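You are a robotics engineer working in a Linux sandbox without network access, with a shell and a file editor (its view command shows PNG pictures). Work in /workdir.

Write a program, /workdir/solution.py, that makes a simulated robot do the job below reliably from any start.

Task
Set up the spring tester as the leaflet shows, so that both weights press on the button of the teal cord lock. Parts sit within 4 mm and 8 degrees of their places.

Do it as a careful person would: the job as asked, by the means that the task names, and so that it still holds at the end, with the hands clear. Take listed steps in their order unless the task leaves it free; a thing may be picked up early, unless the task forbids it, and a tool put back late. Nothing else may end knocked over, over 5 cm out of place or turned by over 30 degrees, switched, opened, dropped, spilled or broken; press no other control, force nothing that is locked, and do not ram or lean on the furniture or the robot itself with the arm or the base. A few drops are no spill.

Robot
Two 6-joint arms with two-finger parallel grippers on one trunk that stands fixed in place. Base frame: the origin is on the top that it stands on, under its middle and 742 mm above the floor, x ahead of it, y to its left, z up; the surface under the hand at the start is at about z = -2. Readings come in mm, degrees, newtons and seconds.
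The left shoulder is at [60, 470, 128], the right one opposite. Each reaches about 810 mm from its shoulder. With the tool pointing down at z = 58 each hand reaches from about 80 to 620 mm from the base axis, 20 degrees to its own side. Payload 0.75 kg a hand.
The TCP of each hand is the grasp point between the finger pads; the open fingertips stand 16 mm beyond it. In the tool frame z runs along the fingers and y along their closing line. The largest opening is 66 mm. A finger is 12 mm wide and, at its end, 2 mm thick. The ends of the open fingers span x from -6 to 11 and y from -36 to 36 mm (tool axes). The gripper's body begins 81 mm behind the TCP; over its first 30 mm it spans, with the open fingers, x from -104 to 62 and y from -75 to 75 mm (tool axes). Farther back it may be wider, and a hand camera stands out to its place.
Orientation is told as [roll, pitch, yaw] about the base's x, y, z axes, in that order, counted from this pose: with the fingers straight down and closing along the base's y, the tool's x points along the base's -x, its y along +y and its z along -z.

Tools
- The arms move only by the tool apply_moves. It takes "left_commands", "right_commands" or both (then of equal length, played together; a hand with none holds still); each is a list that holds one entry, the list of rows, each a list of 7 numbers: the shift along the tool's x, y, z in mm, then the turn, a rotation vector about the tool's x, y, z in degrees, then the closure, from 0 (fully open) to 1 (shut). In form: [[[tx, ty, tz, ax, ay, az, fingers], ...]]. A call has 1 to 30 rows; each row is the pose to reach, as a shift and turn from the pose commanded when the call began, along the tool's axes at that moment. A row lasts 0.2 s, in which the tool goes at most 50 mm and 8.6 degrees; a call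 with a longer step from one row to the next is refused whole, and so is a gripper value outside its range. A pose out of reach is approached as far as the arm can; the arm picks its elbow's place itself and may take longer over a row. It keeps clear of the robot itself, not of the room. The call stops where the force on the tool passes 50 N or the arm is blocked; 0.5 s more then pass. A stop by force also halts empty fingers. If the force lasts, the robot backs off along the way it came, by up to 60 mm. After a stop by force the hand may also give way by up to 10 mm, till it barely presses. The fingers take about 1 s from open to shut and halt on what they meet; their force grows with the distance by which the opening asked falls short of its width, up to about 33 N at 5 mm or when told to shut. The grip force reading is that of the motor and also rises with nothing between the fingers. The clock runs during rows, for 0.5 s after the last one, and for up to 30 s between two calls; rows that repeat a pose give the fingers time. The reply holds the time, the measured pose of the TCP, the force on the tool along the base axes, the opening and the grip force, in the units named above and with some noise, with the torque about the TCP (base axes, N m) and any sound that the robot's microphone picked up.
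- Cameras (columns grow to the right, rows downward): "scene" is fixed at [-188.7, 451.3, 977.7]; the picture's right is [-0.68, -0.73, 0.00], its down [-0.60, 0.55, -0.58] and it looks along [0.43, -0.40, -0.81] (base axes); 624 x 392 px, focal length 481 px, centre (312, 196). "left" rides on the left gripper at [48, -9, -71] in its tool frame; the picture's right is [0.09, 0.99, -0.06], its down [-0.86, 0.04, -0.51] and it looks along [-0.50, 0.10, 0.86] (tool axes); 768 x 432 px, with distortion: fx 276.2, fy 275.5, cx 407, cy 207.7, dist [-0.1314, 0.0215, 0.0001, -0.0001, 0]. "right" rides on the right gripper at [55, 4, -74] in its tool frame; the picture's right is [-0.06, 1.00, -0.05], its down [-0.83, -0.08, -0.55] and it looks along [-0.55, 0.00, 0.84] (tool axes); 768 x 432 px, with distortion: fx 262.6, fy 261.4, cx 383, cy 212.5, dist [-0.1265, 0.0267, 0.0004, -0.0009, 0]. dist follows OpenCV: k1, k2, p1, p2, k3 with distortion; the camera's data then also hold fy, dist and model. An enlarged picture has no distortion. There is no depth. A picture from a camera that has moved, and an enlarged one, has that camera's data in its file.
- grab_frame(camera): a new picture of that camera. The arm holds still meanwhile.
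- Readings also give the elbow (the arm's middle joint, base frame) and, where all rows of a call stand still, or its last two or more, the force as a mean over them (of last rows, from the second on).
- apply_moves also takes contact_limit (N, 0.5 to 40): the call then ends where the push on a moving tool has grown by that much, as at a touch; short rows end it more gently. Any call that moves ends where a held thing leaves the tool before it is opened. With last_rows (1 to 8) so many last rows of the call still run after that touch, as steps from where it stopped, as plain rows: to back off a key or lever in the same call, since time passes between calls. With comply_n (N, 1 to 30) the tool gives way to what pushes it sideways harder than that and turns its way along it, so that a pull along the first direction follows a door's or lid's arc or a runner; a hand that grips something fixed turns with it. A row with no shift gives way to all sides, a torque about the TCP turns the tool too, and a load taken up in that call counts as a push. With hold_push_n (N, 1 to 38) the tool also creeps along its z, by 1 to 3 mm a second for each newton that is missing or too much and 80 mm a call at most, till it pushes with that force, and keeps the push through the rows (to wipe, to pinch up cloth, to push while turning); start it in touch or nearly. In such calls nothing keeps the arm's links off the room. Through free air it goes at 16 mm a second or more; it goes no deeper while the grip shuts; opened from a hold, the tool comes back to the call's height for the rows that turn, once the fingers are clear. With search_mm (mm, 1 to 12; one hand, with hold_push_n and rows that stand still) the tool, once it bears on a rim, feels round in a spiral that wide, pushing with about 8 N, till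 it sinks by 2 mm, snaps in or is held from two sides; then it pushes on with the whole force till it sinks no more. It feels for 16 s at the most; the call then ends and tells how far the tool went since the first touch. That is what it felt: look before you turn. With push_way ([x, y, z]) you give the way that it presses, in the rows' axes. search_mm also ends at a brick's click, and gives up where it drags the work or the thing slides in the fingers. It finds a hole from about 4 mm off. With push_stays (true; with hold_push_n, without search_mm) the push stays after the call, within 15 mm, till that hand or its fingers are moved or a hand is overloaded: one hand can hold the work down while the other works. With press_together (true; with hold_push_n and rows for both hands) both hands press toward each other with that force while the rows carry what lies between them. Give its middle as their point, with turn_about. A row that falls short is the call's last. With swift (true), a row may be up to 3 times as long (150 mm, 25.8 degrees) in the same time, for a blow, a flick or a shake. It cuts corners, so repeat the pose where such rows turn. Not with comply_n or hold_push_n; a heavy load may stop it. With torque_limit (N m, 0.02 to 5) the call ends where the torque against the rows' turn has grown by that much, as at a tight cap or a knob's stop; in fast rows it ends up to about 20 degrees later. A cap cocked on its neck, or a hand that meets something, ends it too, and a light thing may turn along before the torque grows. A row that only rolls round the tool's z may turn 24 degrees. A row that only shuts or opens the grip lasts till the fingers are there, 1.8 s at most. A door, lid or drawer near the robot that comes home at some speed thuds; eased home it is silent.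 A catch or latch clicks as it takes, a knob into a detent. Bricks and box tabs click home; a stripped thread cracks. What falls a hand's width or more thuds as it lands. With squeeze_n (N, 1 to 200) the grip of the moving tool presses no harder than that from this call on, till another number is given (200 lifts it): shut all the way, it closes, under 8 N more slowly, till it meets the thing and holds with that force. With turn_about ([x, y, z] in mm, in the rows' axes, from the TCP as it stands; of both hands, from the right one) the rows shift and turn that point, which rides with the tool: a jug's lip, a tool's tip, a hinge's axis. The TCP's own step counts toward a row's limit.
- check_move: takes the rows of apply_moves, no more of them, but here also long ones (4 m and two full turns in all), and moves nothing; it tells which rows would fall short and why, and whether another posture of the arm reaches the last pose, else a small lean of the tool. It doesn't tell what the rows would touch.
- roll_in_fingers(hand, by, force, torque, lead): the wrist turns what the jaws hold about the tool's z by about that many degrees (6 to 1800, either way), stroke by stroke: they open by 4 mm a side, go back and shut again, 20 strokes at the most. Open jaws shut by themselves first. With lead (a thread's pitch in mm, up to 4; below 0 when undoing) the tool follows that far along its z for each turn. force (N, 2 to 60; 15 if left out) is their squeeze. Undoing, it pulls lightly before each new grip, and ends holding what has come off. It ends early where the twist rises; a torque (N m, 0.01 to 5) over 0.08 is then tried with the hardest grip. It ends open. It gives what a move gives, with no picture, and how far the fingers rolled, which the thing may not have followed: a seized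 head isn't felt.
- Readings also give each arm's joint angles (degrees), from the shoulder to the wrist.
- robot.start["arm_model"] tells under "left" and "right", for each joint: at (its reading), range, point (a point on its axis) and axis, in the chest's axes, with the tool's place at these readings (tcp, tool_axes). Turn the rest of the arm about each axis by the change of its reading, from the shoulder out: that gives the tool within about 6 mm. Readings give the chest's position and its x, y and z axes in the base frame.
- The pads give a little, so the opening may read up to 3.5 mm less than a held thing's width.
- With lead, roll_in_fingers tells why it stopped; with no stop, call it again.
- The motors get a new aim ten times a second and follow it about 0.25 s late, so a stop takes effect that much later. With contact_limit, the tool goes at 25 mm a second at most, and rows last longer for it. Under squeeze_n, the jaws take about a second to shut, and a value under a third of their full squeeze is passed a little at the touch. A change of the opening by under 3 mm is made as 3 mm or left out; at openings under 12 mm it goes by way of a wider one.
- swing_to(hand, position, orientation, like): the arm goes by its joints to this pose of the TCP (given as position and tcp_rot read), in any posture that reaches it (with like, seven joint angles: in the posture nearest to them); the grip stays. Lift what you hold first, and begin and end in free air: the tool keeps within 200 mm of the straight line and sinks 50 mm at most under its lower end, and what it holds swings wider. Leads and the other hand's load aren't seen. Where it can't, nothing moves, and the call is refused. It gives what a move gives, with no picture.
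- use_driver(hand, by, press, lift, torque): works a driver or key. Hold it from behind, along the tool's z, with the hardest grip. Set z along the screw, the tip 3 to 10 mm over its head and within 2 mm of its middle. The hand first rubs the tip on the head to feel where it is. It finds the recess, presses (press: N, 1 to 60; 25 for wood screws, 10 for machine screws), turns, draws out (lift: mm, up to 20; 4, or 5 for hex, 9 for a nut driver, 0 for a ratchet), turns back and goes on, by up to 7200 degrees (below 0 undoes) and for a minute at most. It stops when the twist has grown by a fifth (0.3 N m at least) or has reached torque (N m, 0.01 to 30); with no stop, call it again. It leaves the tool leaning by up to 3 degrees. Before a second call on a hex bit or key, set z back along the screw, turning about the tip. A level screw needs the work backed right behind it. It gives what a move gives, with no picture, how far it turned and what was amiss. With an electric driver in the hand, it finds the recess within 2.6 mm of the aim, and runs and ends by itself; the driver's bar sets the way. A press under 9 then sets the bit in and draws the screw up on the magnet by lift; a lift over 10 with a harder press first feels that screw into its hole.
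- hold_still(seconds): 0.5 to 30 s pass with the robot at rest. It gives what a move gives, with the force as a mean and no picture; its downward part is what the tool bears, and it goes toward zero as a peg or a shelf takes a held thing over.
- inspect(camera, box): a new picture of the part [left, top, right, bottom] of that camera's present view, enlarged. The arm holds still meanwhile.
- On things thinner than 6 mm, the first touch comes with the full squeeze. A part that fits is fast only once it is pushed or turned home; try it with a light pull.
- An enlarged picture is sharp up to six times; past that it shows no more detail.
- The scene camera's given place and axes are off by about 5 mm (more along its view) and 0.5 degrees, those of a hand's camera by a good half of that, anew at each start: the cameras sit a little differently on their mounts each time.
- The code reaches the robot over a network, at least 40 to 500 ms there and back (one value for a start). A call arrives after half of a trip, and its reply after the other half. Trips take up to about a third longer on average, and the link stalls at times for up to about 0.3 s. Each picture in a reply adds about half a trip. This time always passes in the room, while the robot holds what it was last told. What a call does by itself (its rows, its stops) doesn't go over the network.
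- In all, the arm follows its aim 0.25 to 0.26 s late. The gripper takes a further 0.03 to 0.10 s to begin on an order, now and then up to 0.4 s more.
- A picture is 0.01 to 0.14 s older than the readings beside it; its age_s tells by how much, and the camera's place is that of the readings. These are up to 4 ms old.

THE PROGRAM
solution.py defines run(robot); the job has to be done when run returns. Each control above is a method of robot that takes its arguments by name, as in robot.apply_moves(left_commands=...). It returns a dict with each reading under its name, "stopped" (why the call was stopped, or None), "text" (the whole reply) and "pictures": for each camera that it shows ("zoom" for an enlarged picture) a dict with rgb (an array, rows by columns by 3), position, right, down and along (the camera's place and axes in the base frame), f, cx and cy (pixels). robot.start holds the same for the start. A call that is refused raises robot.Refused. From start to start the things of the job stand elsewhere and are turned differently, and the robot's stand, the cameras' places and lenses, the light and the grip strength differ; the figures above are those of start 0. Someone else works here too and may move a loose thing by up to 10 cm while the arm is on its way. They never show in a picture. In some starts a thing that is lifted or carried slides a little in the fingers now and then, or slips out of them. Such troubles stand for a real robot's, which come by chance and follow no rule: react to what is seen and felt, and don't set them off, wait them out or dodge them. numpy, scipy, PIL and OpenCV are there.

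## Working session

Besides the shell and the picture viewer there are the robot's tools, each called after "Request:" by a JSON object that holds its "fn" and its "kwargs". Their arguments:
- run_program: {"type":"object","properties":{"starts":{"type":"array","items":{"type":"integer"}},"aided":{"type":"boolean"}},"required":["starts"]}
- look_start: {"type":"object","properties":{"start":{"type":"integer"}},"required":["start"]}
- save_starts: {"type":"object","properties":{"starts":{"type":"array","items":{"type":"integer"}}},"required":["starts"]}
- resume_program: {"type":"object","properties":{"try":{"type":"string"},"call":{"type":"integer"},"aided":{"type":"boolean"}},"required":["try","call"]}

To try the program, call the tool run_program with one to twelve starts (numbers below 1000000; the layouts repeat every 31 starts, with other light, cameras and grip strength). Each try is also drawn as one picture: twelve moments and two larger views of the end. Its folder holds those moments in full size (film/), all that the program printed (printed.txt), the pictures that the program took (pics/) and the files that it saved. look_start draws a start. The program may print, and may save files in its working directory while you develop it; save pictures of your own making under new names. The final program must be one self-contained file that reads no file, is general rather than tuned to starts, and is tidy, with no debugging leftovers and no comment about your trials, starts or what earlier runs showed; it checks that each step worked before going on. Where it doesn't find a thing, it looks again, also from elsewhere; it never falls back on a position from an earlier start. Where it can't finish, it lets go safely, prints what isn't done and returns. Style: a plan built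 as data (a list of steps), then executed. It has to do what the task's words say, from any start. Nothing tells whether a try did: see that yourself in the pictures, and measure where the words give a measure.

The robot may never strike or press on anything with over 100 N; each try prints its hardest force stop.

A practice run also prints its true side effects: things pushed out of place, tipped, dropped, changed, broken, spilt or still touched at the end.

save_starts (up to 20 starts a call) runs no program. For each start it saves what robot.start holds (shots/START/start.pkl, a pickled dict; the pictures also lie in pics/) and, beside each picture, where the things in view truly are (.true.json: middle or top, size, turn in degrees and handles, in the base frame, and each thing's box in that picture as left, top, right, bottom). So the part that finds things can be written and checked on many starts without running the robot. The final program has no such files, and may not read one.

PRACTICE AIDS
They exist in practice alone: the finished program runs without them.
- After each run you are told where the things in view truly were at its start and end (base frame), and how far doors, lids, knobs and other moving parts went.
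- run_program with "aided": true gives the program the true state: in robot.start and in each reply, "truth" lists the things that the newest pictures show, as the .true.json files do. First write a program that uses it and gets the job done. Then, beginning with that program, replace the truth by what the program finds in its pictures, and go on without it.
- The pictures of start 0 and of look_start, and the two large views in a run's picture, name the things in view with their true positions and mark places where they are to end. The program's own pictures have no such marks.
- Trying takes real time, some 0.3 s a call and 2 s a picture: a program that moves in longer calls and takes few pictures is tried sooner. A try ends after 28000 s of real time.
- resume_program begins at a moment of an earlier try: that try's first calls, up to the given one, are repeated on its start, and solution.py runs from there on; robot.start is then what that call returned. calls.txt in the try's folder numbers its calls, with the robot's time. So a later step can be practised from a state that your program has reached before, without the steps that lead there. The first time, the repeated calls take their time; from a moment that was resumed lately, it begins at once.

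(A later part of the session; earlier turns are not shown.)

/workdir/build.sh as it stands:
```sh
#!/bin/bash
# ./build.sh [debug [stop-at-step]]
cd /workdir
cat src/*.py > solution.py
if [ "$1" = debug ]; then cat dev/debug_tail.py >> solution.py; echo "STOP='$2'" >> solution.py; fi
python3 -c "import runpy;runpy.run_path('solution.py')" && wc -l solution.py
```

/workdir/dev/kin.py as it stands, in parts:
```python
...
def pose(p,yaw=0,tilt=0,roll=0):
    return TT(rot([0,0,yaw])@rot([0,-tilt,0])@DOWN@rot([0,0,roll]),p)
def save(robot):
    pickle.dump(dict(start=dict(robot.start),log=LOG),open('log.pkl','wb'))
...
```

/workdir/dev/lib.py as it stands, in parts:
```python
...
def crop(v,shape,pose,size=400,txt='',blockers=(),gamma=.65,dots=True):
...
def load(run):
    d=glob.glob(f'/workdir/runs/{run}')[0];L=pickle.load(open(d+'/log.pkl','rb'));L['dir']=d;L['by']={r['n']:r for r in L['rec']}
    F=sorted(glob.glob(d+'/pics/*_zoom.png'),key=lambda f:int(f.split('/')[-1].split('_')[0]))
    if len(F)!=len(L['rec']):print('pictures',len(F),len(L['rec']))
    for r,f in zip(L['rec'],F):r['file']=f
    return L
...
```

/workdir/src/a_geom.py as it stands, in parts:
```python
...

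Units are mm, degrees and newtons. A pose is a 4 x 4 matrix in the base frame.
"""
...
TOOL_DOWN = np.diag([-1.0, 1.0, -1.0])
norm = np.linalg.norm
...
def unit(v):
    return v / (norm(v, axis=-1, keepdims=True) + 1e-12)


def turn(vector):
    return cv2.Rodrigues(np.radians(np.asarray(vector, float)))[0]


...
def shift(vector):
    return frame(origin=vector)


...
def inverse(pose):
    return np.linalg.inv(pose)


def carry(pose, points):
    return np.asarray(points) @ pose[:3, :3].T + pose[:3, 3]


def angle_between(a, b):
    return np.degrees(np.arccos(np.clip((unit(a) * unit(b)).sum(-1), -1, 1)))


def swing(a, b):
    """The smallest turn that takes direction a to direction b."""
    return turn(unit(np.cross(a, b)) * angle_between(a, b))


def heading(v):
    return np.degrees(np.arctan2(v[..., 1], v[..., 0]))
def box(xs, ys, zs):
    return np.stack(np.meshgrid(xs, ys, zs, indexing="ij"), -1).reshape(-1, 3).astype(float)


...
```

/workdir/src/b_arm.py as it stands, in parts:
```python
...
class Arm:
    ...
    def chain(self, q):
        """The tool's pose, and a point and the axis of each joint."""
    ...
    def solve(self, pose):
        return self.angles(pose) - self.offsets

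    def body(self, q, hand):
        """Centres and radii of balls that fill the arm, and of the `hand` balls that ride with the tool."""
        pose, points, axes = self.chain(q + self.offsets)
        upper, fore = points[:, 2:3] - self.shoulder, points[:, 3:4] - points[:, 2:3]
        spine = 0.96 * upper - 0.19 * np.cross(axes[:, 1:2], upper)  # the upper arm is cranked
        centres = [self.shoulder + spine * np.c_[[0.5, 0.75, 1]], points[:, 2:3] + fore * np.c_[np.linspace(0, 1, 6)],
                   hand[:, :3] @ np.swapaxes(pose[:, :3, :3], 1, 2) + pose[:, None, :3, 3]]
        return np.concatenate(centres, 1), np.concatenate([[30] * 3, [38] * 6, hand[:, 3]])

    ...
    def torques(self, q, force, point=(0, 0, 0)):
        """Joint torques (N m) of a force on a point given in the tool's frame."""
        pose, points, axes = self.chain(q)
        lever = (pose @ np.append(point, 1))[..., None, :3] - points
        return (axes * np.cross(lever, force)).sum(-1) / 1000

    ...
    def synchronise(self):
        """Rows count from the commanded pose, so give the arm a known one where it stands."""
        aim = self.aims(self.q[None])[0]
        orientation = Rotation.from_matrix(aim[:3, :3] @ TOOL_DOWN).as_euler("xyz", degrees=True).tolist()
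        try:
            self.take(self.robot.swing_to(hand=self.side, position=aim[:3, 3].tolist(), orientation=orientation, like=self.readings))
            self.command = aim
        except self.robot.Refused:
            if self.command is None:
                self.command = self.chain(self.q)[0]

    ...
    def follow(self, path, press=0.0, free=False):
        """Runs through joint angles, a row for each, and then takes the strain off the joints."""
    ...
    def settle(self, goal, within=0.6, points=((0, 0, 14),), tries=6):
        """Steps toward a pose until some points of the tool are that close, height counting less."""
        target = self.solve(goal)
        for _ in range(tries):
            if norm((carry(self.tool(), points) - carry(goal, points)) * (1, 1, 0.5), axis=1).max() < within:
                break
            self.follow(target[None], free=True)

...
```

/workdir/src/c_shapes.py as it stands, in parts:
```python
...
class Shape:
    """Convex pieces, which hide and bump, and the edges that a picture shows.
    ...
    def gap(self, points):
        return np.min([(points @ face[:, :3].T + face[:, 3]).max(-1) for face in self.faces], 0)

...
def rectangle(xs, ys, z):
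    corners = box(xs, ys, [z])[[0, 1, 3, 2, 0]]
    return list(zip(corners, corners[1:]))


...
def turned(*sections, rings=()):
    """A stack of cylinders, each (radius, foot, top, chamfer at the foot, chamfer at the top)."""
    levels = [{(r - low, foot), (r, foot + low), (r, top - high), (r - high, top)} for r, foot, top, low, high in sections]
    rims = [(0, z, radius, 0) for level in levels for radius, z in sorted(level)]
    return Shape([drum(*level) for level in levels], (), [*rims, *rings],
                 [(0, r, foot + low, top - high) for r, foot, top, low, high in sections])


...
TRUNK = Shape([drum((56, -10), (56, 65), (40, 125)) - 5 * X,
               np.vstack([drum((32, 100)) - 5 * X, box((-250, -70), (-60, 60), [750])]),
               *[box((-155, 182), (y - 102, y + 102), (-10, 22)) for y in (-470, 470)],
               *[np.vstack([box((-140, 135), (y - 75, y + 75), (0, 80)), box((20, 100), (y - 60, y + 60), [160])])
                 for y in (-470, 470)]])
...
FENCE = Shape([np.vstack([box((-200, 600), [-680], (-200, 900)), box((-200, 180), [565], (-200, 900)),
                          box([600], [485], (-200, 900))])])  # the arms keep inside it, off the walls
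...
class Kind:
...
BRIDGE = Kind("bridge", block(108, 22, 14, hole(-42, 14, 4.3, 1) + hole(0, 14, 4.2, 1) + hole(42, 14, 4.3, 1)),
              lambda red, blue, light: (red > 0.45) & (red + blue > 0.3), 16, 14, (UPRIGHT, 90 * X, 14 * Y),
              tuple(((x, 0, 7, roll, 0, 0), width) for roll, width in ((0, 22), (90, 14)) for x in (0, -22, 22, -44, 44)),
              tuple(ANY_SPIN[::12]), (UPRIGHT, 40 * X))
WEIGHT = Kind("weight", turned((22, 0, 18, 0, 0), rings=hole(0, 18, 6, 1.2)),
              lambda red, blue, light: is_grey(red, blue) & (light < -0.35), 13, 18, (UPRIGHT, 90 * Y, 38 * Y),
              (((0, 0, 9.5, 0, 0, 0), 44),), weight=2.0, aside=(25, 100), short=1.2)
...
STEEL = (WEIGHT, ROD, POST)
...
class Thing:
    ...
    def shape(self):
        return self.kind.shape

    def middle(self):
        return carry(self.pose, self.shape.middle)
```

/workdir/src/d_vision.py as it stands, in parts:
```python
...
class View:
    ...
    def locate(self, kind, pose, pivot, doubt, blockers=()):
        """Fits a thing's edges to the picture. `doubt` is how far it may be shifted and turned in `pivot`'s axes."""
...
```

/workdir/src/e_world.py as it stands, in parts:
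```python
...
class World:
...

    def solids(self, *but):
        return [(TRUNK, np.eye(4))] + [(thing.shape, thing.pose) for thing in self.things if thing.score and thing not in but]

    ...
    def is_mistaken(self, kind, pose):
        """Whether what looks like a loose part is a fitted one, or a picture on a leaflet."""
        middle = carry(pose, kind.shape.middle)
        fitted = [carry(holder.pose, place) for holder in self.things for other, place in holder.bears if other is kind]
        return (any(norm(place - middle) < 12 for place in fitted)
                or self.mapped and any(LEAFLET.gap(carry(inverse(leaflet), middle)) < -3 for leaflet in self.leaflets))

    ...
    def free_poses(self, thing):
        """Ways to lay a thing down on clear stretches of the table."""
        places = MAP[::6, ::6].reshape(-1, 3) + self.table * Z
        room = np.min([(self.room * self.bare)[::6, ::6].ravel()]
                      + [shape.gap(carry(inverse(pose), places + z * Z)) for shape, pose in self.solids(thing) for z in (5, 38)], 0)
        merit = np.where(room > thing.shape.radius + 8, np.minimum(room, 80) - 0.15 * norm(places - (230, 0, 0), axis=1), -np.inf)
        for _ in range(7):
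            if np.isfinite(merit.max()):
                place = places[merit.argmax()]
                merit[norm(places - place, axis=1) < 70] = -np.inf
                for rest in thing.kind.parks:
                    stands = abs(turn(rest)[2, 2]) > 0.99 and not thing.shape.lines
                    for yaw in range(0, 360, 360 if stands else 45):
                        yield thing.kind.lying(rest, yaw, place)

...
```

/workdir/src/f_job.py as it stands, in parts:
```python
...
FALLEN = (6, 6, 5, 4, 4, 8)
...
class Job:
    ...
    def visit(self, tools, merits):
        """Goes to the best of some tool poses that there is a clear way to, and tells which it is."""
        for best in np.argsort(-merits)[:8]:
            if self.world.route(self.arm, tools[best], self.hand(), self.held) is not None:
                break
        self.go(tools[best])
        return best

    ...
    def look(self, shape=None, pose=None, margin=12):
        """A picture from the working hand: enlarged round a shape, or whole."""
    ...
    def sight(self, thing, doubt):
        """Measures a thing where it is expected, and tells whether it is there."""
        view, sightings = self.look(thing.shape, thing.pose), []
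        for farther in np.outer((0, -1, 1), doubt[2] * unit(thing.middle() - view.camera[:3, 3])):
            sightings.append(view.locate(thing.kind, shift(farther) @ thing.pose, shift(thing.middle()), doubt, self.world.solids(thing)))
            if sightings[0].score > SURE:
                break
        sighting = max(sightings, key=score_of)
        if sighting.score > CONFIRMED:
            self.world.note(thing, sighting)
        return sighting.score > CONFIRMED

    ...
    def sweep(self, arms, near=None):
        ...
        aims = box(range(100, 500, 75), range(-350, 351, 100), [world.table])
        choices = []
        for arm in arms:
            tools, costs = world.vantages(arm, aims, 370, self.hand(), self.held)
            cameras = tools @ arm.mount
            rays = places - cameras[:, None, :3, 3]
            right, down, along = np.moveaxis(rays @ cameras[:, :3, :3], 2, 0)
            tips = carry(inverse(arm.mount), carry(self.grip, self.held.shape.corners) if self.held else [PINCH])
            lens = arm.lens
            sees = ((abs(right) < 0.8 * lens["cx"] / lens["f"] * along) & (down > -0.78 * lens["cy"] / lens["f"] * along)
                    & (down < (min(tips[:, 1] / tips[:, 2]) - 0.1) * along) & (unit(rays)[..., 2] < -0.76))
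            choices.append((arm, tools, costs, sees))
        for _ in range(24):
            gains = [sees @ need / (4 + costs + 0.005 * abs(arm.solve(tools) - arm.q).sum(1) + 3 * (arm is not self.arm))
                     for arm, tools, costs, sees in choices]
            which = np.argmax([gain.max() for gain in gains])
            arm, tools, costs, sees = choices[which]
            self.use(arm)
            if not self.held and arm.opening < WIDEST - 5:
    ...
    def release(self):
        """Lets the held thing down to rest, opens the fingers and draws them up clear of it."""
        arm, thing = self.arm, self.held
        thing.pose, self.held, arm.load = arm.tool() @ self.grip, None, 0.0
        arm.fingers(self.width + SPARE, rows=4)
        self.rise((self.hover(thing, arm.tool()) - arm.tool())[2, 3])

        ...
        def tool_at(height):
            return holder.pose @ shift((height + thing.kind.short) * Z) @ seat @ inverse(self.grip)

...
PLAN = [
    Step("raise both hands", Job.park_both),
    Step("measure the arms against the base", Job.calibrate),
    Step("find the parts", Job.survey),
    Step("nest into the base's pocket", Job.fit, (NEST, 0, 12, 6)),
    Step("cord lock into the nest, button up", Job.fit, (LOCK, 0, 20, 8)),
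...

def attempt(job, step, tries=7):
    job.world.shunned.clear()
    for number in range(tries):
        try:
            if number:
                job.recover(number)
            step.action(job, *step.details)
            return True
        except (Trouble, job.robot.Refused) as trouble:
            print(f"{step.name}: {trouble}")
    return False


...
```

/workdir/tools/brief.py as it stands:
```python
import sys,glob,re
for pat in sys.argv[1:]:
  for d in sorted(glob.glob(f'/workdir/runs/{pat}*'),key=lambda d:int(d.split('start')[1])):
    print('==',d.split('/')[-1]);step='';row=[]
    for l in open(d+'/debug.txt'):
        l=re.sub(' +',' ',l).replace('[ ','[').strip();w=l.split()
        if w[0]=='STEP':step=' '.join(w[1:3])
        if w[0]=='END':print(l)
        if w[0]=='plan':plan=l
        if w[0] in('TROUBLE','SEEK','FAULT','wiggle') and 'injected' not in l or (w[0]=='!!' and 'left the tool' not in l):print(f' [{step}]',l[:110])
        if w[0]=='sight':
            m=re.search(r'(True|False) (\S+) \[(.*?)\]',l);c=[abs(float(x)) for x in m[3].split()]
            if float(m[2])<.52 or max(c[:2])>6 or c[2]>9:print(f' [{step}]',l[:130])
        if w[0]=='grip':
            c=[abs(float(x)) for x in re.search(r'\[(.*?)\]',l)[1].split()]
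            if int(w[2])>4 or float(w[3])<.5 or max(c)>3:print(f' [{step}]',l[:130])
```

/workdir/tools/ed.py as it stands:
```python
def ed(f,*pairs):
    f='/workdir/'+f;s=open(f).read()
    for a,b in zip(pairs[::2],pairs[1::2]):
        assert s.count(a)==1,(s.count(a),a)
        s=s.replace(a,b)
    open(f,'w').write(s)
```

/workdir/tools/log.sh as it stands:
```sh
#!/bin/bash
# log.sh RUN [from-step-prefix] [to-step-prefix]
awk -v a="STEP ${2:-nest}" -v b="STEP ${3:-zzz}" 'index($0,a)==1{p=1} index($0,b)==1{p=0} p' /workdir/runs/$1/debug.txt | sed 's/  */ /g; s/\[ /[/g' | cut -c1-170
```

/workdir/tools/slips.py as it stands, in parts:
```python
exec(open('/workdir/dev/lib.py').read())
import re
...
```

```bash
cd /workdir && python3 tools/brief.py 030 && python3 - <<'E'
import glob,json,collections,pickle
S=collections.defaultdict(collections.Counter)
for d in glob.glob('runs/0[12]*'):
    try:L=pickle.load(open(d+'/log.pkl','rb'))
    except Exception: continue
    for t in (L.get('start') or {}).get('truth') or []:
        S[t['name']][str(t.get('size'))]+=1
for k,v in S.items():print(k,dict(v))
from PIL import Image
fs=sorted(glob.glob('runs/030*/film/11_*.png'))
print(Image.open(fs[0]).size)
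M=Image.new('RGB',(4*400,3*330))
for i,f in enumerate(fs):
    im=Image.open(f).convert('RGB');w,h=im.size
    M.paste(im.crop((w//2-20,0,w,int(h*.7))).resize((400,330),Image.LANCZOS),(i%4*400,i//4*330))
M.save('v/a.png')
E
```

```text
== 030_start107
END call 467 t 830.9 cpu 168
== 030_start108
 [cord lock] grip 226 67 0.41 [1.4 0.39 -0.53 0.05 -3.96 0.02] 10.0 at [111.3 -52. 27.8] z[0.7 0.71 0.07]
END call 530 t 1037.3 cpu 230
== 030_start109
 [nest into] grip 153 4 0.68 [0.5 -0.02 3.29 -0.14 0.47 0.02] 22.4 at [191.4 61.2 32.4] z[0. -0.01 1. ]
 [cord lock] sight 181 cord lock True 0.47 [0.84 -0.88 5.36 -0.05 0.03 -0.02] at [221.9 -45. 0.3] z[0.48 0.88 -0.01]
 [cord lock] sight 182 base False 0.17 [-1.02 0.75 -0.09 0.08 0.02 0.46] at [189.5 65. 1. ] z[0. -0.01 1. ]
 [cord lock] grip 194 67 0.48 [0.98 -0.32 -0.87 0.16 -2.9 -0.19] 10.1 at [222. -44.6 27. ] z[0.48 0.88 0.04]
END call 499 t 918.5 cpu 194
== 030_start110
 [cord lock] grip 200 67 0.4 [0.17 -3.15 -1.17 0.05 -3.24 -0.16] 10.0 at [424.9 16.5 24.9] z[0.34 0.94 0.05]
 [bridge onto] sight 336 bridge False 0.07 [1.37 -2.13 1.38 -0.12 0.22 -3.2 ] at [236.6 -437.5 5.2] z[0.02 0.02 1. ]
 [bridge onto] SEEK bridge
 [push rod] wiggle 433 [1.32 -1.47 -2.57] [4.1, -12.2, 1.5]
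END call 535 t 1020.8 cpu 191
== 030_start111
 [nest into] wiggle 190 [-0.28 -0.5 -2.52] [-2.2, -4.5, -2.6]
 [first weight] sight 421 weight False 0.04 [-1.1 -1.11 -2.55 -0.03 0.01 0.01] at [236. -153.8 -2. ] z[-0. 0. 1.]
 [first weight] SEEK weight
END call 531 t 1177.8 cpu 229
== 030_start112
 [nest into] wiggle 190 [0.36 -0.04 -2.46] [2.1, 1.9, -1.6]
 [cord lock] grip 244 4 0.71 [-0.63 0.05 2.19 -0.18 -9.02 0.19] 9.6 at [224.1 -176. 28.2] z[-0.11 0.11 0.99]
 [second weight] TROUBLE 514 the fingers do not hold the weight
 [second weight] SEEK weight
END call 574 t 1292.0 cpu 233
== 030_start124
 [first post] grip 258 4 0.73 [0.48 0.93 4.22 -0.1 -0.89 -0.01] 12.7 at [354.5 369.9 81.4] z[-0.01 0.01 1. ]
 [second weight] grip 455 4 0.61 [1.27 0.42 -4.31 0.13 -1.23 0.03] 43.0 at [154.1 -149.8 39.3] z[-0. -0.02 1. ]
END call 488 t 939.4 cpu 195
== 030_start125
 [cord lock] sight 210 cord lock True 0.49 [-0.7 -0.36 -0.67 0.15 0.17 1.4 ] at [288.6 87.9 -1.9] z[-0.76 0.65 -0.04]
 [cord lock] sight 238 cord lock True 0.51 [1.69 0.33 -0.42 -0.12 0.12 0.06] at [348.4 1.2 -1.3] z[0.71 0.71 -0.01]
 [cord lock] grip 245 67 0.47 [-0.21 -0.8 -0.68 -0.27 -0.98 0.51] 10.0 at [348.3 2.2 25. ] z[0.72 0.7 0.01]
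END call 548 t 1210.3 cpu 265
== 030_start126
 [nest into] wiggle 165 [0.03 0.48 -2.9 ] [-0.4, -4.8, -2.6]
 [cord lock] grip 194 67 0.34 [-0.52 -0.27 -0.24 -0.15 -0.73 0.31] 9.6 at [326.2 -83.5 26.6] z[-0.61 -0.79 0.04]
 [cord lock] grip 199 4 0.63 [0.52 0.14 -0.73 -0.03 4.19 0.03] 9.6 at [364.4 130.7 30.8] z[-0. 0.08 1. ]
END call 511 t 1065.8 cpu 204
== 030_start127
END call 520 t 1102.3 cpu 234
== 030_start128
 [second post] wiggle 335 [-0.35 1.49 -8.6 ] [1.2, -8.5, -2.4]
 [second weight] TROUBLE 498 the right arm stopped: stopped in row 9 (right hand): the held thing left the tool; the commanded 
 [second weight] SEEK weight
END call 565 t 1054.7 cpu 194
== 030_start129
 [cord lock] grip 209 67 0.42 [0.3 -0.35 -0.32 -0.04 -0.6 0.07] 10.1 at [276.4 -58.5 22. ] z[0.69 -0.73 0. ]
 [cord lock] wiggle 259 [-0.31 0.6 -4.87] [-0.1, -0.2, -3.4]
END call 514 t 1121.6 cpu 191
tester base {'[130.0, 80.0, 18.0]': 93}
brass nest {'[24.0, 24.0, 16.0]': 92}
cord lock {'[11.0, 11.0, 16.0]': 91}
tester post {'[14.0, 14.0, 59.0]': 186}
guide bridge {'[108.0, 22.0, 14.0]': 93}
push rod {'[44.0, 44.0, 91.0]': 93}
ring weight {'[44.0, 44.0, 18.0]': 184}
tester rack {'[124.0, 100.0, 22.0]': 90}
teal lock button {'None': 77}
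leaflet {'[420.0, 193.0, 265.0]': 101}
large lock barrel {'[14.0, 16.0, 27.0]': 191}
barrel rack {'[112.0, 50.0, 18.0]': 68}
button rack {'[112.0, 84.0, 18.0]': 8}
(640, 400)
```

View /workdir/v/a.png

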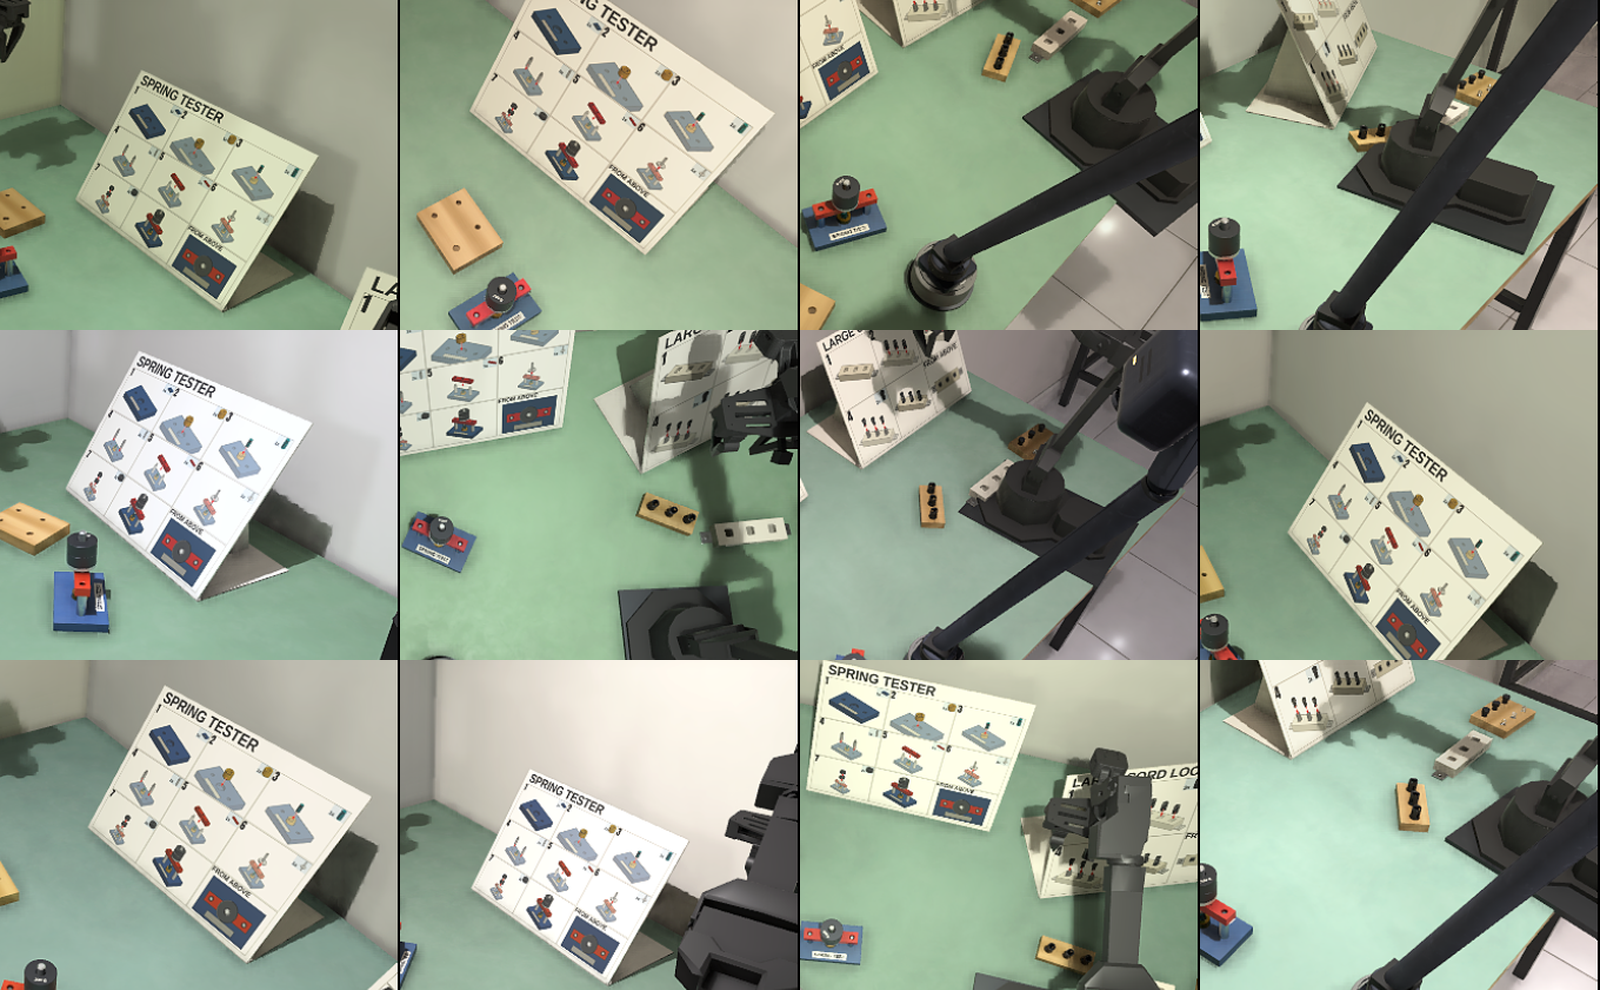

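```bash
cd /workdir && tools/log.sh 030_start112 "second weight" "check" | head -40; awk 'length>130' src/*.py | wc -l; awk 'length>125' src/*.py | wc -l; awk 'length>120' src/*.py | wc -l; python3 -m pyflakes solution.py 2>&1 | head -3
```

```text
STEP second weight onto the rod call 507 t 1152.5 cpu 221
 plan weight right 0.6 lean 7.0 [40. -75. 119. 0. 36. -3.] None 0.5 s
 go 508 right [304. -264. 44.] [40. -79. 117. 0. 43. -2.] off [-0.6 0.7 -1.1]
 sight 510 weight True 0.7 [1.64 1.94 2.86 0.22 -0.24 0.01] at [304.9 -262.6 0.5] z[-0. 0. 1.]
 plan weight right 0.2 lean 7.0 [40. -75. 119. 1. 37. -3.] None 0.6 s
 settle 1 [-1.01 -0.2 -0.92] [-0.18 0.05 0.1 ]
 line 512 [-0.57 0.07 0.21] [0.6, 1.9, 0.3]
 settle 0 [-0.57 0.07 0.21] [-0.02 -0.08 0.14]
 TROUBLE 514 the fingers do not hold the weight
 SEEK weight
 go 518 right [239. -304. 267.] [45. -107. 98. -2. 87. 14.] off [0.2 -0.7 -0.6]
 examine 521 weight 0.75 at [354.7 -278. -0.7] z[-0.01 0. 1. ]
 examine 522 weight 0.0 at [324. -78. -0.] z[0. 0. 1.]
 examine 523 weight 0.0 at [426. 72. -0.] z[0. 0. 1.]
 examine 524 weight 0.2 at [522.5 -58.5 0.9] z[0.07 -0.04 1. ]
 plan weight right 0.6 lean 8.0 [36. -69. 111. -8. 42. 56.] None 0.5 s
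 go 526 right [356. -278. 45.] [36. -73. 108. -8. 48. 55.] off [1. -0.9 -0.4]
 sight 528 weight True 0.77 [-0.54 0.75 0.93 0.06 0.23 0. ] at [354.2 -277.2 0.3] z[-0. 0. 1.]
 plan weight right 0.3 lean 8.0 [36. -69. 110. -8. 42. 56.] None 0.5 s
 settle 1 [0.85 -0.07 -0.14] [0.03 -0.03 0.08]
 line 530 [-0.57 0.77 -0.08] [0.6, 0.1, 0.1]
 settle 4 [0.19 0.11 0.2 ] [0.06 0.07 0.11]
 grip 539 4 0.58 [-0.18 0.71 0.05 -0.06 -0.05 0.01] 43.4 at [353.9 -276.2 31.2] z[-0. -0. 1.]
 go 540 right [294. 7. 165.] [64. -49. 47. -1. 82. 16.] off [0.4 -0.8 0.9]
 sight 542 push rod True 0.67 [0.1 0.2 -1.53 -0.65 0.23 0. ] at [276.6 -11.1 78.9] z[-0. -0.01 1. ]
 grip 543 4 0.55 [0.01 0.04 -0. -0.01 -0.08 0. ] 43.4 at [293.5 5.7 150.9] z[-0. -0.02 1. ]
 line 544 [-0.11 1.06 0.19] [3.8, 10.8, -0.1]
 line 545 [-0.56 -0.35 0.4 ] [0.7, -1.9, -4.1]
 grip 547 4 0.59 [-0.04 0.06 0.17 -0.14 -0.05 0.02] 43.4 at [275.7 -12. 139.9] z[-0. -0.01 1. ]
 settle 3 [-0.36 0.07 0.15] [-0.11 -0.01 0.05]
 line 551 [1.11 0.45 1.21] [2.8, 6.9, -0.2]
 line 552 [-0.09 -0.08 -0.46] [-0.1, -2.4, -4.9]
 line 553 [0.39 0.4 0.43] [0.2, 0.3, -2.7]
 line 554 [0.18 -0.53 -0.46] [-2.4, -5.6, -5.3]
 line 555 [0.55 0.43 2.91] [-1.4, -0.8, -2.2]
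 line 556 [-0.7 -0.27 -0.65] [-1.1, -2.1, -3.7]
 line 557 [-0.15 -0.14 -0.68] [-0.1, 0.1, -3.7]
 line 558 [0.6 0.78 -0.48] [1.3, 2.7, -1.6]
 sight 564 push rod True 0.68 [0.18 -0.23 0.46 0.53 -0.4 -0. ] at [276.8 -11.4 79.4] z[-0.01 -0.02 1. ]
 sight 565 weight True 0.78 [0.44 0.6 -1.96 -0.04 1.3 0.03] at [276.9 -11.2 99.9] z[0.01 -0.02 1. ]
7
15
29
python3.13: No module named pyflakes
```

```bash
cd /workdir && awk 'length>120{print FILENAME":"FNR": "$0}' src/*.py; ./build.sh; python3 - <<'E'
import ast,re,collections
s=open('/workdir/solution.py').read()
t=ast.parse(s)
names=set()
for n in ast.walk(t):
    if isinstance(n,(ast.FunctionDef,ast.ClassDef)):names.add(n.name)
    if isinstance(n,ast.Name) and isinstance(n.ctx,ast.Store):names.add(n.id)
    if isinstance(n,ast.Attribute) and isinstance(n.ctx,ast.Store):names.add(n.attr)
    if isinstance(n,ast.arg):names.add(n.arg)
loads=collections.Counter([n.id for n in ast.walk(t) if isinstance(n,ast.Name) and isinstance(n.ctx,ast.Load)]+[n.attr for n in ast.walk(t) if isinstance(n,ast.Attribute) and isinstance(n.ctx,ast.Load)])
print([n for n in names if not loads[n]])
for f in ast.walk(t):
    if isinstance(f,ast.FunctionDef):
        st={n.id for n in ast.walk(f) if isinstance(n,ast.Name) and isinstance(n.ctx,ast.Store)}|{a.arg for a in f.args.args}
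        ld={n.id for n in ast.walk(f) if isinstance(n,ast.Name) and isinstance(n.ctx,ast.Load)}
        u=st-ld-{'_','self'}
        if u:print(f.name,u)
E
grep -n "options" solution.py | grep -v "options =" | head -20; grep -n -i -E "truth|debug|trial|open\(" solution.py
```

```text
src/b_arm.py:92:         pixels = np.clip(flat * (1 + k1 * square + k2 * square ** 2) * self.lens["f"] + (self.lens["cx"], self.lens["cy"]), 0, size)
src/b_arm.py:142:             self.take(self.robot.swing_to(hand=self.side, position=aim[:3, 3].tolist(), orientation=orientation, like=self.readings))
src/b_arm.py:209:             self.follow(np.vstack([np.linspace(self.q, tipped, 8), np.linspace(tipped, tipped + (0, -18, 30, 0, 0, 0), 12)]))
src/c_shapes.py:74:     return Shape([box(xs, ys, (0, height))], [*rectangle(xs, ys, 0), *rectangle(xs, ys, height), *uprights, *marks], rings)
src/c_shapes.py:79:     levels = [{(r - low, foot), (r, foot + low), (r, top - high), (r - high, top)} for r, foot, top, low, high in sections]
src/c_shapes.py:135:     aside: tuple = (0, 0)  # how far it is held off its seat for the camera to see past: at least, and per radian of lean
src/c_shapes.py:151:               tuple(((x, 0, 7, roll, 0, 0), width) for roll, width in ((0, 22), (90, 14)) for x in (0, -22, 22, -44, 44)),
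src/c_shapes.py:166: LOCK = Kind("cord lock", turned((5.3, 0, 15.3, 0, 0), (5, 15.3, 16.7, 0, 0), (3.7, 16.7, 20.7, 0, 0), (5.15, 20.7, 23.1, 0, 0)),
src/d_vision.py:33:         return (slope ** 2).sum(2) / (0.5 * power + 0.5 * cv2.dilate(power, np.ones((5, 5))) + 4 * np.median(power) + 2e-4)
src/e_world.py:38:         return [(TRUNK, np.eye(4))] + [(thing.shape, thing.pose) for thing in self.things if thing.score and thing not in but]
src/e_world.py:42:         return [thing for thing in self.things if thing.score and kind in STEEL and thing.kind in STEEL and thing.seat is None
src/e_world.py:71:             thing.kind.deck for thing in self.things if thing.score and thing.shape.lines and thing.kind.size > kind.size + 5
src/e_world.py:111:         gaps = [height + 3, -FENCE.gap(centres), np.maximum(self.room[cells[..., 0], cells[..., 1]] - 4, height - clutter)]
src/e_world.py:128:         cramped = np.where(gaps < -2, np.inf, np.maximum(1 - gaps / margin, 0) ** 2 + 2 * np.maximum(1 - 6 * gaps / margin, 0) ** 2)
src/e_world.py:131:         awkward += sum(2 * np.exp(-(norm(q - posture, axis=1) / 25) ** 2) for failed, posture in self.shunned if failed is arm)
src/e_world.py:189:                       + [shape.gap(carry(inverse(pose), places + z * Z)) for shape, pose in self.solids(thing) for z in (5, 38)], 0)
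src/e_world.py:190:         merit = np.where(room > thing.shape.radius + 8, np.minimum(room, 80) - 0.15 * norm(places - (230, 0, 0), axis=1), -np.inf)
src/f_job.py:96:             sightings.append(view.locate(thing.kind, shift(farther) @ thing.pose, shift(thing.middle()), doubt, self.world.solids(thing)))
src/f_job.py:127:                 sighting = view.locate(kind, pose, shift(carry(pose, kind.shape.middle)), FALLEN if fallen else doubt, others)
src/f_job.py:137:         """Looks in a whole picture for what is missing. Effort 1 tries more poses; 2 takes poorer fits, `earlier` ones too."""
src/f_job.py:146:                 if missing and sighting.score > max([least, *map(score_of, rivals)]) and not world.is_mistaken(kind, sighting.pose):
src/f_job.py:156:         need = np.ones(len(places)) if near is None else 0.003 + np.exp(-(norm((places - near)[:, :2], axis=1) / 110) ** 2)
src/f_job.py:167:             sees = ((abs(right) < 0.8 * lens["cx"] / lens["f"] * along) & (down > -0.78 * lens["cy"] / lens["f"] * along)
src/f_job.py:171:             gains = [sees @ need / (4 + costs + 0.005 * abs(arm.solve(tools) - arm.q).sum(1) + 3 * (arm is not self.arm))
src/f_job.py:225:                 novelty = np.min([norm((arm.solve(tools) - q) * (1, 1, 1, 1, 1, 0.4), axis=1) for q in visited] or [0], 0)
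src/f_job.py:231:                     weight = np.linalg.cholesky(inverse(inverse(sighting.certainty) + np.diag([0.16] * 3 + [0.06] * 3))).T
src/f_job.py:336:         costs = self.world.access(self.arm, tools, self.width, self.held, rise) + 0.001 * abs(self.arm.solve(tools) - self.arm.q).sum(1)
src/f_job.py:396:         arm.settle(tool_at(depth + 2.5), 0.6, carry(self.grip, box((-42, 42) if thing.kind is BRIDGE else [0], [0], [0])), 8)
src/f_job.py:420:         self.kind, self.holder, self.seat, self.depth = kind, world.rod if kind is WEIGHT else world.base, shift((x, 0, z)), depth
1418 solution.py
['__init__', '_', 'run', 'swing']
own_weight {'pose'}
245:    def send(self, aims, closures=None, **options):
253:            self.take(self.robot.apply_moves(**{self.side + "_commands": [rows.tolist()]}, **options))
288:    def line(self, goal, step=15.0, **options):
292:        self.follow(self.solve(between(start, goal, count)), **options)
308:    def fingers(self, opening, rows=1, **options):
312:        self.send(np.repeat(self.aims(self.q[None]), len(closures), 0), closures, **options)
871:            cost = self.access(arm, options, width, thing, rise) + 0.2 * j + grip[3] / 30
872:            cost += travel * abs(arm.solve(options) - arm.q).sum(-1)
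873:            tools[i, j], costs[i, j] = options[cost.argmin(0), range(len(HOLDS))], cost.min(0)
1363:            pose, cost = min(options, key=lambda option: option[1], default=(None, np.inf))
```

```bash
cd /workdir && cp -r src /tmp/src_before_tidy && python3 - <<'E'
exec(open('/workdir/tools/ed.py').read())
ed('src/a_geom.py',
'''def swing(a, b):
    """The smallest turn that takes direction a to direction b."""
    return turn(unit(np.cross(a, b)) * angle_between(a, b))


''','',
'''Units are mm, degrees and newtons.''',
'''The steps are listed in PLAN, at the end of this file. The arms' readings are first corrected against
the tester's base; parts are then found by fitting their edges to the hand cameras' pictures, and each
is measured on the table, in the fingers and in its seat.

Units are mm, degrees and newtons.''')
ed('src/b_arm.py',
'''        pixels = np.clip(flat * (1 + k1 * square + k2 * square ** 2) * self.lens["f"] + (self.lens["cx"], self.lens["cy"]), 0, size)
''','''        bent = flat * (1 + k1 * square + k2 * square ** 2)
        pixels = np.clip(bent * self.lens["f"] + (self.lens["cx"], self.lens["cy"]), 0, size)
''',
'''        orientation = Rotation.from_matrix(aim[:3, :3] @ TOOL_DOWN).as_euler("xyz", degrees=True).tolist()
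''','''        orientation = Rotation.from_matrix(aim[:3, :3] @ TOOL_DOWN).as_euler("xyz", degrees=True)
''',
'''position=aim[:3, 3].tolist(), orientation=orientation, like=self.readings))''',
'''position=aim[:3, 3].tolist(),
                                          orientation=orientation.tolist(), like=self.readings))''',
'''            self.follow(np.vstack([np.linspace(self.q, tipped, 8), np.linspace(tipped, tipped + (0, -18, 30, 0, 0, 0), 12)]))
''','''            bent = tipped + (0, -18, 30, 0, 0, 0)
            self.follow(np.vstack([np.linspace(self.q, tipped, 8), np.linspace(tipped, bent, 12)]))
''',
'''        pose, points, axes = self.chain(q)
        total''','''        _, points, axes = self.chain(q)
        total''',
"closures=None, **options):","closures=None):",
"[rows.tolist()]}, **options))","[rows.tolist()]}))",
"def line(self, goal, step=15.0, **options):","def line(self, goal, step, free=False):",
"count)), **options)","count)), free=free)",
"rows=1, **options):","rows=1):",
"closures, **options)","closures)")
ed('src/c_shapes.py',
'''    return Shape([box(xs, ys, (0, height))], [*rectangle(xs, ys, 0), *rectangle(xs, ys, height), *uprights, *marks], rings)
''','''    lines = [*rectangle(xs, ys, 0), *rectangle(xs, ys, height), *uprights, *marks]
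    return Shape([box(xs, ys, (0, height))], lines, rings)
''',
"(r - high, top)} for r, foot","(r - high, top)}\n              for r, foot",
"# how far it is held off its seat for the camera to see past: at least, and per radian of lean",
"# how far it is held off its seat for the camera to see past: at least, and at full lean",
"for roll, width in ((0, 22), (90, 14)) for x in","for roll, width in ((0, 22), (90, 14))\n                    for x in",
'LOCK = Kind("cord lock", turned(','LOCK = Kind("cord lock",\n            turned(')
ed('src/d_vision.py',
'''        return (slope ** 2).sum(2) / (0.5 * power + 0.5 * cv2.dilate(power, np.ones((5, 5))) + 4 * np.median(power) + 2e-4)
''','''        nearby = 0.5 * power + 0.5 * cv2.dilate(power, np.ones((5, 5)))
        return (slope ** 2).sum(2) / (nearby + 4 * np.median(power) + 2e-4)
''')
ed('src/e_world.py',
'''        return [(TRUNK, np.eye(4))] + [(thing.shape, thing.pose) for thing in self.things if thing.score and thing not in but]
''','''        return [(TRUNK, np.eye(4))] + [(thing.shape, thing.pose) for thing in self.known() if thing not in but]
''',
'''    def solids(self''','''    def known(self):
        return [thing for thing in self.things if thing.score]

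    def solids(self''',
"[thing for thing in self.things if thing.score and kind in STEEL","[thing for thing in self.known() if kind in STEEL",
"for thing in self.things if thing.score and thing.shape.lines","for thing in self.known() if thing.shape.lines",
'''        gaps = [height + 3, -FENCE.gap(centres), np.maximum(self.room[cells[..., 0], cells[..., 1]] - 4, height - clutter)]
''','''        room = self.room[cells[..., 0], cells[..., 1]]
        gaps = [height + 3, -FENCE.gap(centres), np.maximum(room - 4, height - clutter)]
''',
'''        cramped = np.where(gaps < -2, np.inf, np.maximum(1 - gaps / margin, 0) ** 2 + 2 * np.maximum(1 - 6 * gaps / margin, 0) ** 2)
''','''        cramped = np.maximum(1 - gaps / margin, 0) ** 2 + 2 * np.maximum(1 - 6 * gaps / margin, 0) ** 2
        cramped[gaps < -2] = np.inf
''',
"/ 25) ** 2) for failed, posture","/ 25) ** 2)\n                       for failed, posture",
'''        room = np.min([(self.room * self.bare)[::6, ::6].ravel()]
                      + [shape.gap(carry(inverse(pose), places + z * Z)) for shape, pose in self.solids(thing) for z in (5, 38)], 0)
        merit = np.where(room > thing.shape.radius + 8, np.minimum(room, 80) - 0.15 * norm(places - (230, 0, 0), axis=1), -np.inf)
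''','''        gaps = [shape.gap(carry(inverse(pose), places + z * Z)) for shape, pose in self.solids(thing) for z in (5, 38)]
        room = np.min([(self.room * self.bare)[::6, ::6].ravel(), *gaps], 0)
        merit = np.minimum(room, 80) - 0.15 * norm(places - (230, 0, 0), axis=1)
        merit[room <= thing.shape.radius + 8] = -np.inf
''')
ed('src/f_job.py',
'''        view, sightings = self.look(thing.shape, thing.pose), []
''','''        view, others, sightings = self.look(thing.shape, thing.pose), self.world.solids(thing), []
''',
"shift(thing.middle()), doubt, self.world.solids(thing)))","shift(thing.middle()), doubt, others))",
'''                sighting = view.locate(kind, pose, shift(carry(pose, kind.shape.middle)), FALLEN if fallen else doubt, others)
''','''                pivot = shift(carry(pose, kind.shape.middle))
                sighting = view.locate(kind, pose, pivot, FALLEN if fallen else doubt, others)
''',
'''"""Looks in a whole picture for what is missing. Effort 1 tries more poses; 2 takes poorer fits, `earlier` ones too."""''',
'''"""Looks in a whole picture for what is missing.

        Effort 1 tries more poses; effort 2 also takes poorer fits, the `earlier` ones of this search included.
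        """''',
'''                if missing and sighting.score > max([least, *map(score_of, rivals)]) and not world.is_mistaken(kind, sighting.pose):
''','''                convincing = sighting.score > max([least, *map(score_of, rivals)])
                if missing and convincing and not world.is_mistaken(kind, sighting.pose):
''',
'''        need = np.ones(len(places)) if near is None else 0.003 + np.exp(-(norm((places - near)[:, :2], axis=1) / 110) ** 2)
        fresh = np.ones(len(places), bool)
''','''        need, fresh = np.ones(len(places)), np.ones(len(places), bool)
        if near is not None:
            need = 0.003 + np.exp(-(norm((places - near)[:, :2], axis=1) / 110) ** 2)
''',
'''            lens = arm.lens
            sees = ((abs(right) < 0.8 * lens["cx"] / lens["f"] * along) & (down > -0.78 * lens["cy"] / lens["f"] * along)
''','''            wide, high = arm.lens["cx"] / arm.lens["f"], arm.lens["cy"] / arm.lens["f"]
            sees = ((abs(right) < 0.8 * wide * along) & (down > -0.78 * high * along)
''',
'''            gains = [sees @ need / (4 + costs + 0.005 * abs(arm.solve(tools) - arm.q).sum(1) + 3 * (arm is not self.arm))
''','''            gains = [sees @ need / (4 + costs + 0.005 * arm.travel(tools) + 3 * (arm is not self.arm))
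''',
'''                novelty = np.min([norm((arm.solve(tools) - q) * (1, 1, 1, 1, 1, 0.4), axis=1) for q in visited] or [0], 0)
                self.visit(tools, novelty / 25 - costs)
''','''                novelty = [norm((arm.solve(tools) - q) * (1, 1, 1, 1, 1, 0.4), axis=1) for q in visited]
                self.visit(tools, np.min(novelty or [0], 0) / 25 - costs)
''',
'''                    weight = np.linalg.cholesky(inverse(inverse(sighting.certainty) + np.diag([0.16] * 3 + [0.06] * 3))).T
''','''                    spread = inverse(sighting.certainty) + np.diag([0.16] * 3 + [0.06] * 3)
                    weight = np.linalg.cholesky(inverse(spread)).T
''',
"0.001 * abs(self.arm.solve(tools) - self.arm.q).sum(1)","0.001 * self.arm.travel(tools)",
'''        arm.settle(tool_at(depth + 2.5), 0.6, carry(self.grip, box((-42, 42) if thing.kind is BRIDGE else [0], [0], [0])), 8)
''','''        mating = box((-42, 42) if thing.kind is BRIDGE else [0], [0], [0])
        arm.settle(tool_at(depth + 2.5), within=0.6, points=carry(self.grip, mating), tries=8)
''',
'''        self.kind, self.holder, self.seat, self.depth = kind, world.rod if kind is WEIGHT else world.base, shift((x, 0, z)), depth
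''','''        self.kind, self.seat, self.depth = kind, shift((x, 0, z)), depth
        self.holder = world.rod if kind is WEIGHT else world.base
''',
'"""Lets the held thing down to rest, opens the fingers and draws them up clear of it."""',
'"""Opens the fingers and draws them up clear of what they held."""',
'''def attempt(job, step, tries=7):
''','''def attempt(job, step, tries=7):
    """Does a step, recovering and trying again where it fails, and tells whether it worked."""
''')
ed('src/e_world.py',"travel * abs(arm.solve(options) - arm.q).sum(-1)","travel * arm.travel(options)")
ed('src/b_arm.py','''    def body(self''','''    def travel(self, poses):
        """How far the joints, all together, have to turn to reach each pose."""
        return abs(self.solve(poses) - self.q).sum(-1)

    def body(self''')
open('dev/lib.py','a').write("def swing(a,b): return turn(unit(np.cross(a,b))*angle_between(a,b))\n")
E
awk 'length>120{print FILENAME":"FNR": "$0}' src/*.py; ./build.sh debug; grep -n "#" solution.py | head -70 | cut -c1-150 | sed 's/^\([0-9]*\):.*# /\1 /'
```

```text
1542 solution.py
20 ---------------------------------------------------------------- geometry
97 ---------------------------------------------------------------- arms
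101 N m per degree that a joint lags
102 degrees of lag per N m of the arm's own weight
103 degrees of lag without load
104 and per N m of load
119 for each joint, of the terms of its lag
129 the table's colour in the pictures of this hand's camera
170 the upper arm is cranked
290 the robot may have changed the aim to keep clear of itself
326 ---------------------------------------------------------------- shapes
438 the arms keep inside it, off the walls
441 ---------------------------------------------------------------- the things of the job
452 a test on a pixel's redness, blueness and lightness, each against the table's
453 scale of its patch of colour
454 height of that patch
455 turns to the ways in which it can lie, the likeliest first
456 where the fingertips pinch it (shift and turn), each with its width there
457 moves that leave it looking the same
458 the rests in which it may be put down on the table
460 whether it has its colour all over
461 how it may be turned against its patch
462 how far it is held off its seat for the camera to see past: at least, and at full lean
463 how far short of its seat it is let go, where pressing would buckle the sprung stack
514 where it was last seen
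515 how surely; 0 while it is missing
516 its pose on the base, once it is fitted
517 the kind and the place of each part that is fitted to it
527 ---------------------------------------------------------------- seeing
703 ---------------------------------------------------------------- what is where, and how to get there
705 the gripping point between the fingertips
706 how much wider than a thing the fingers open
730 arms and postures in which the present step has failed
732 Until the table has been looked over, tall things may stand anywhere and leaflets all along the back.
837 a stretched arm aims badly
928 ---------------------------------------------------------------- the job
930 How far a thing may be from where it is expected: three shifts and three turns.
940 How far an arm may be from its readings: six joint angles, then the camera's shifts and turns.
942 The least scores of a thing: where it is expected, after a long search, and at first sight.
955 the one at work; the other waits at its side
956 where it was last sent
957 the fitting at hand
958 the thing in the fingers, its pose in the tool, its width
959 where it was picked up
961 ---- moving
1003 ---- looking
1186 ---- handling
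1449 ======== dev only
```

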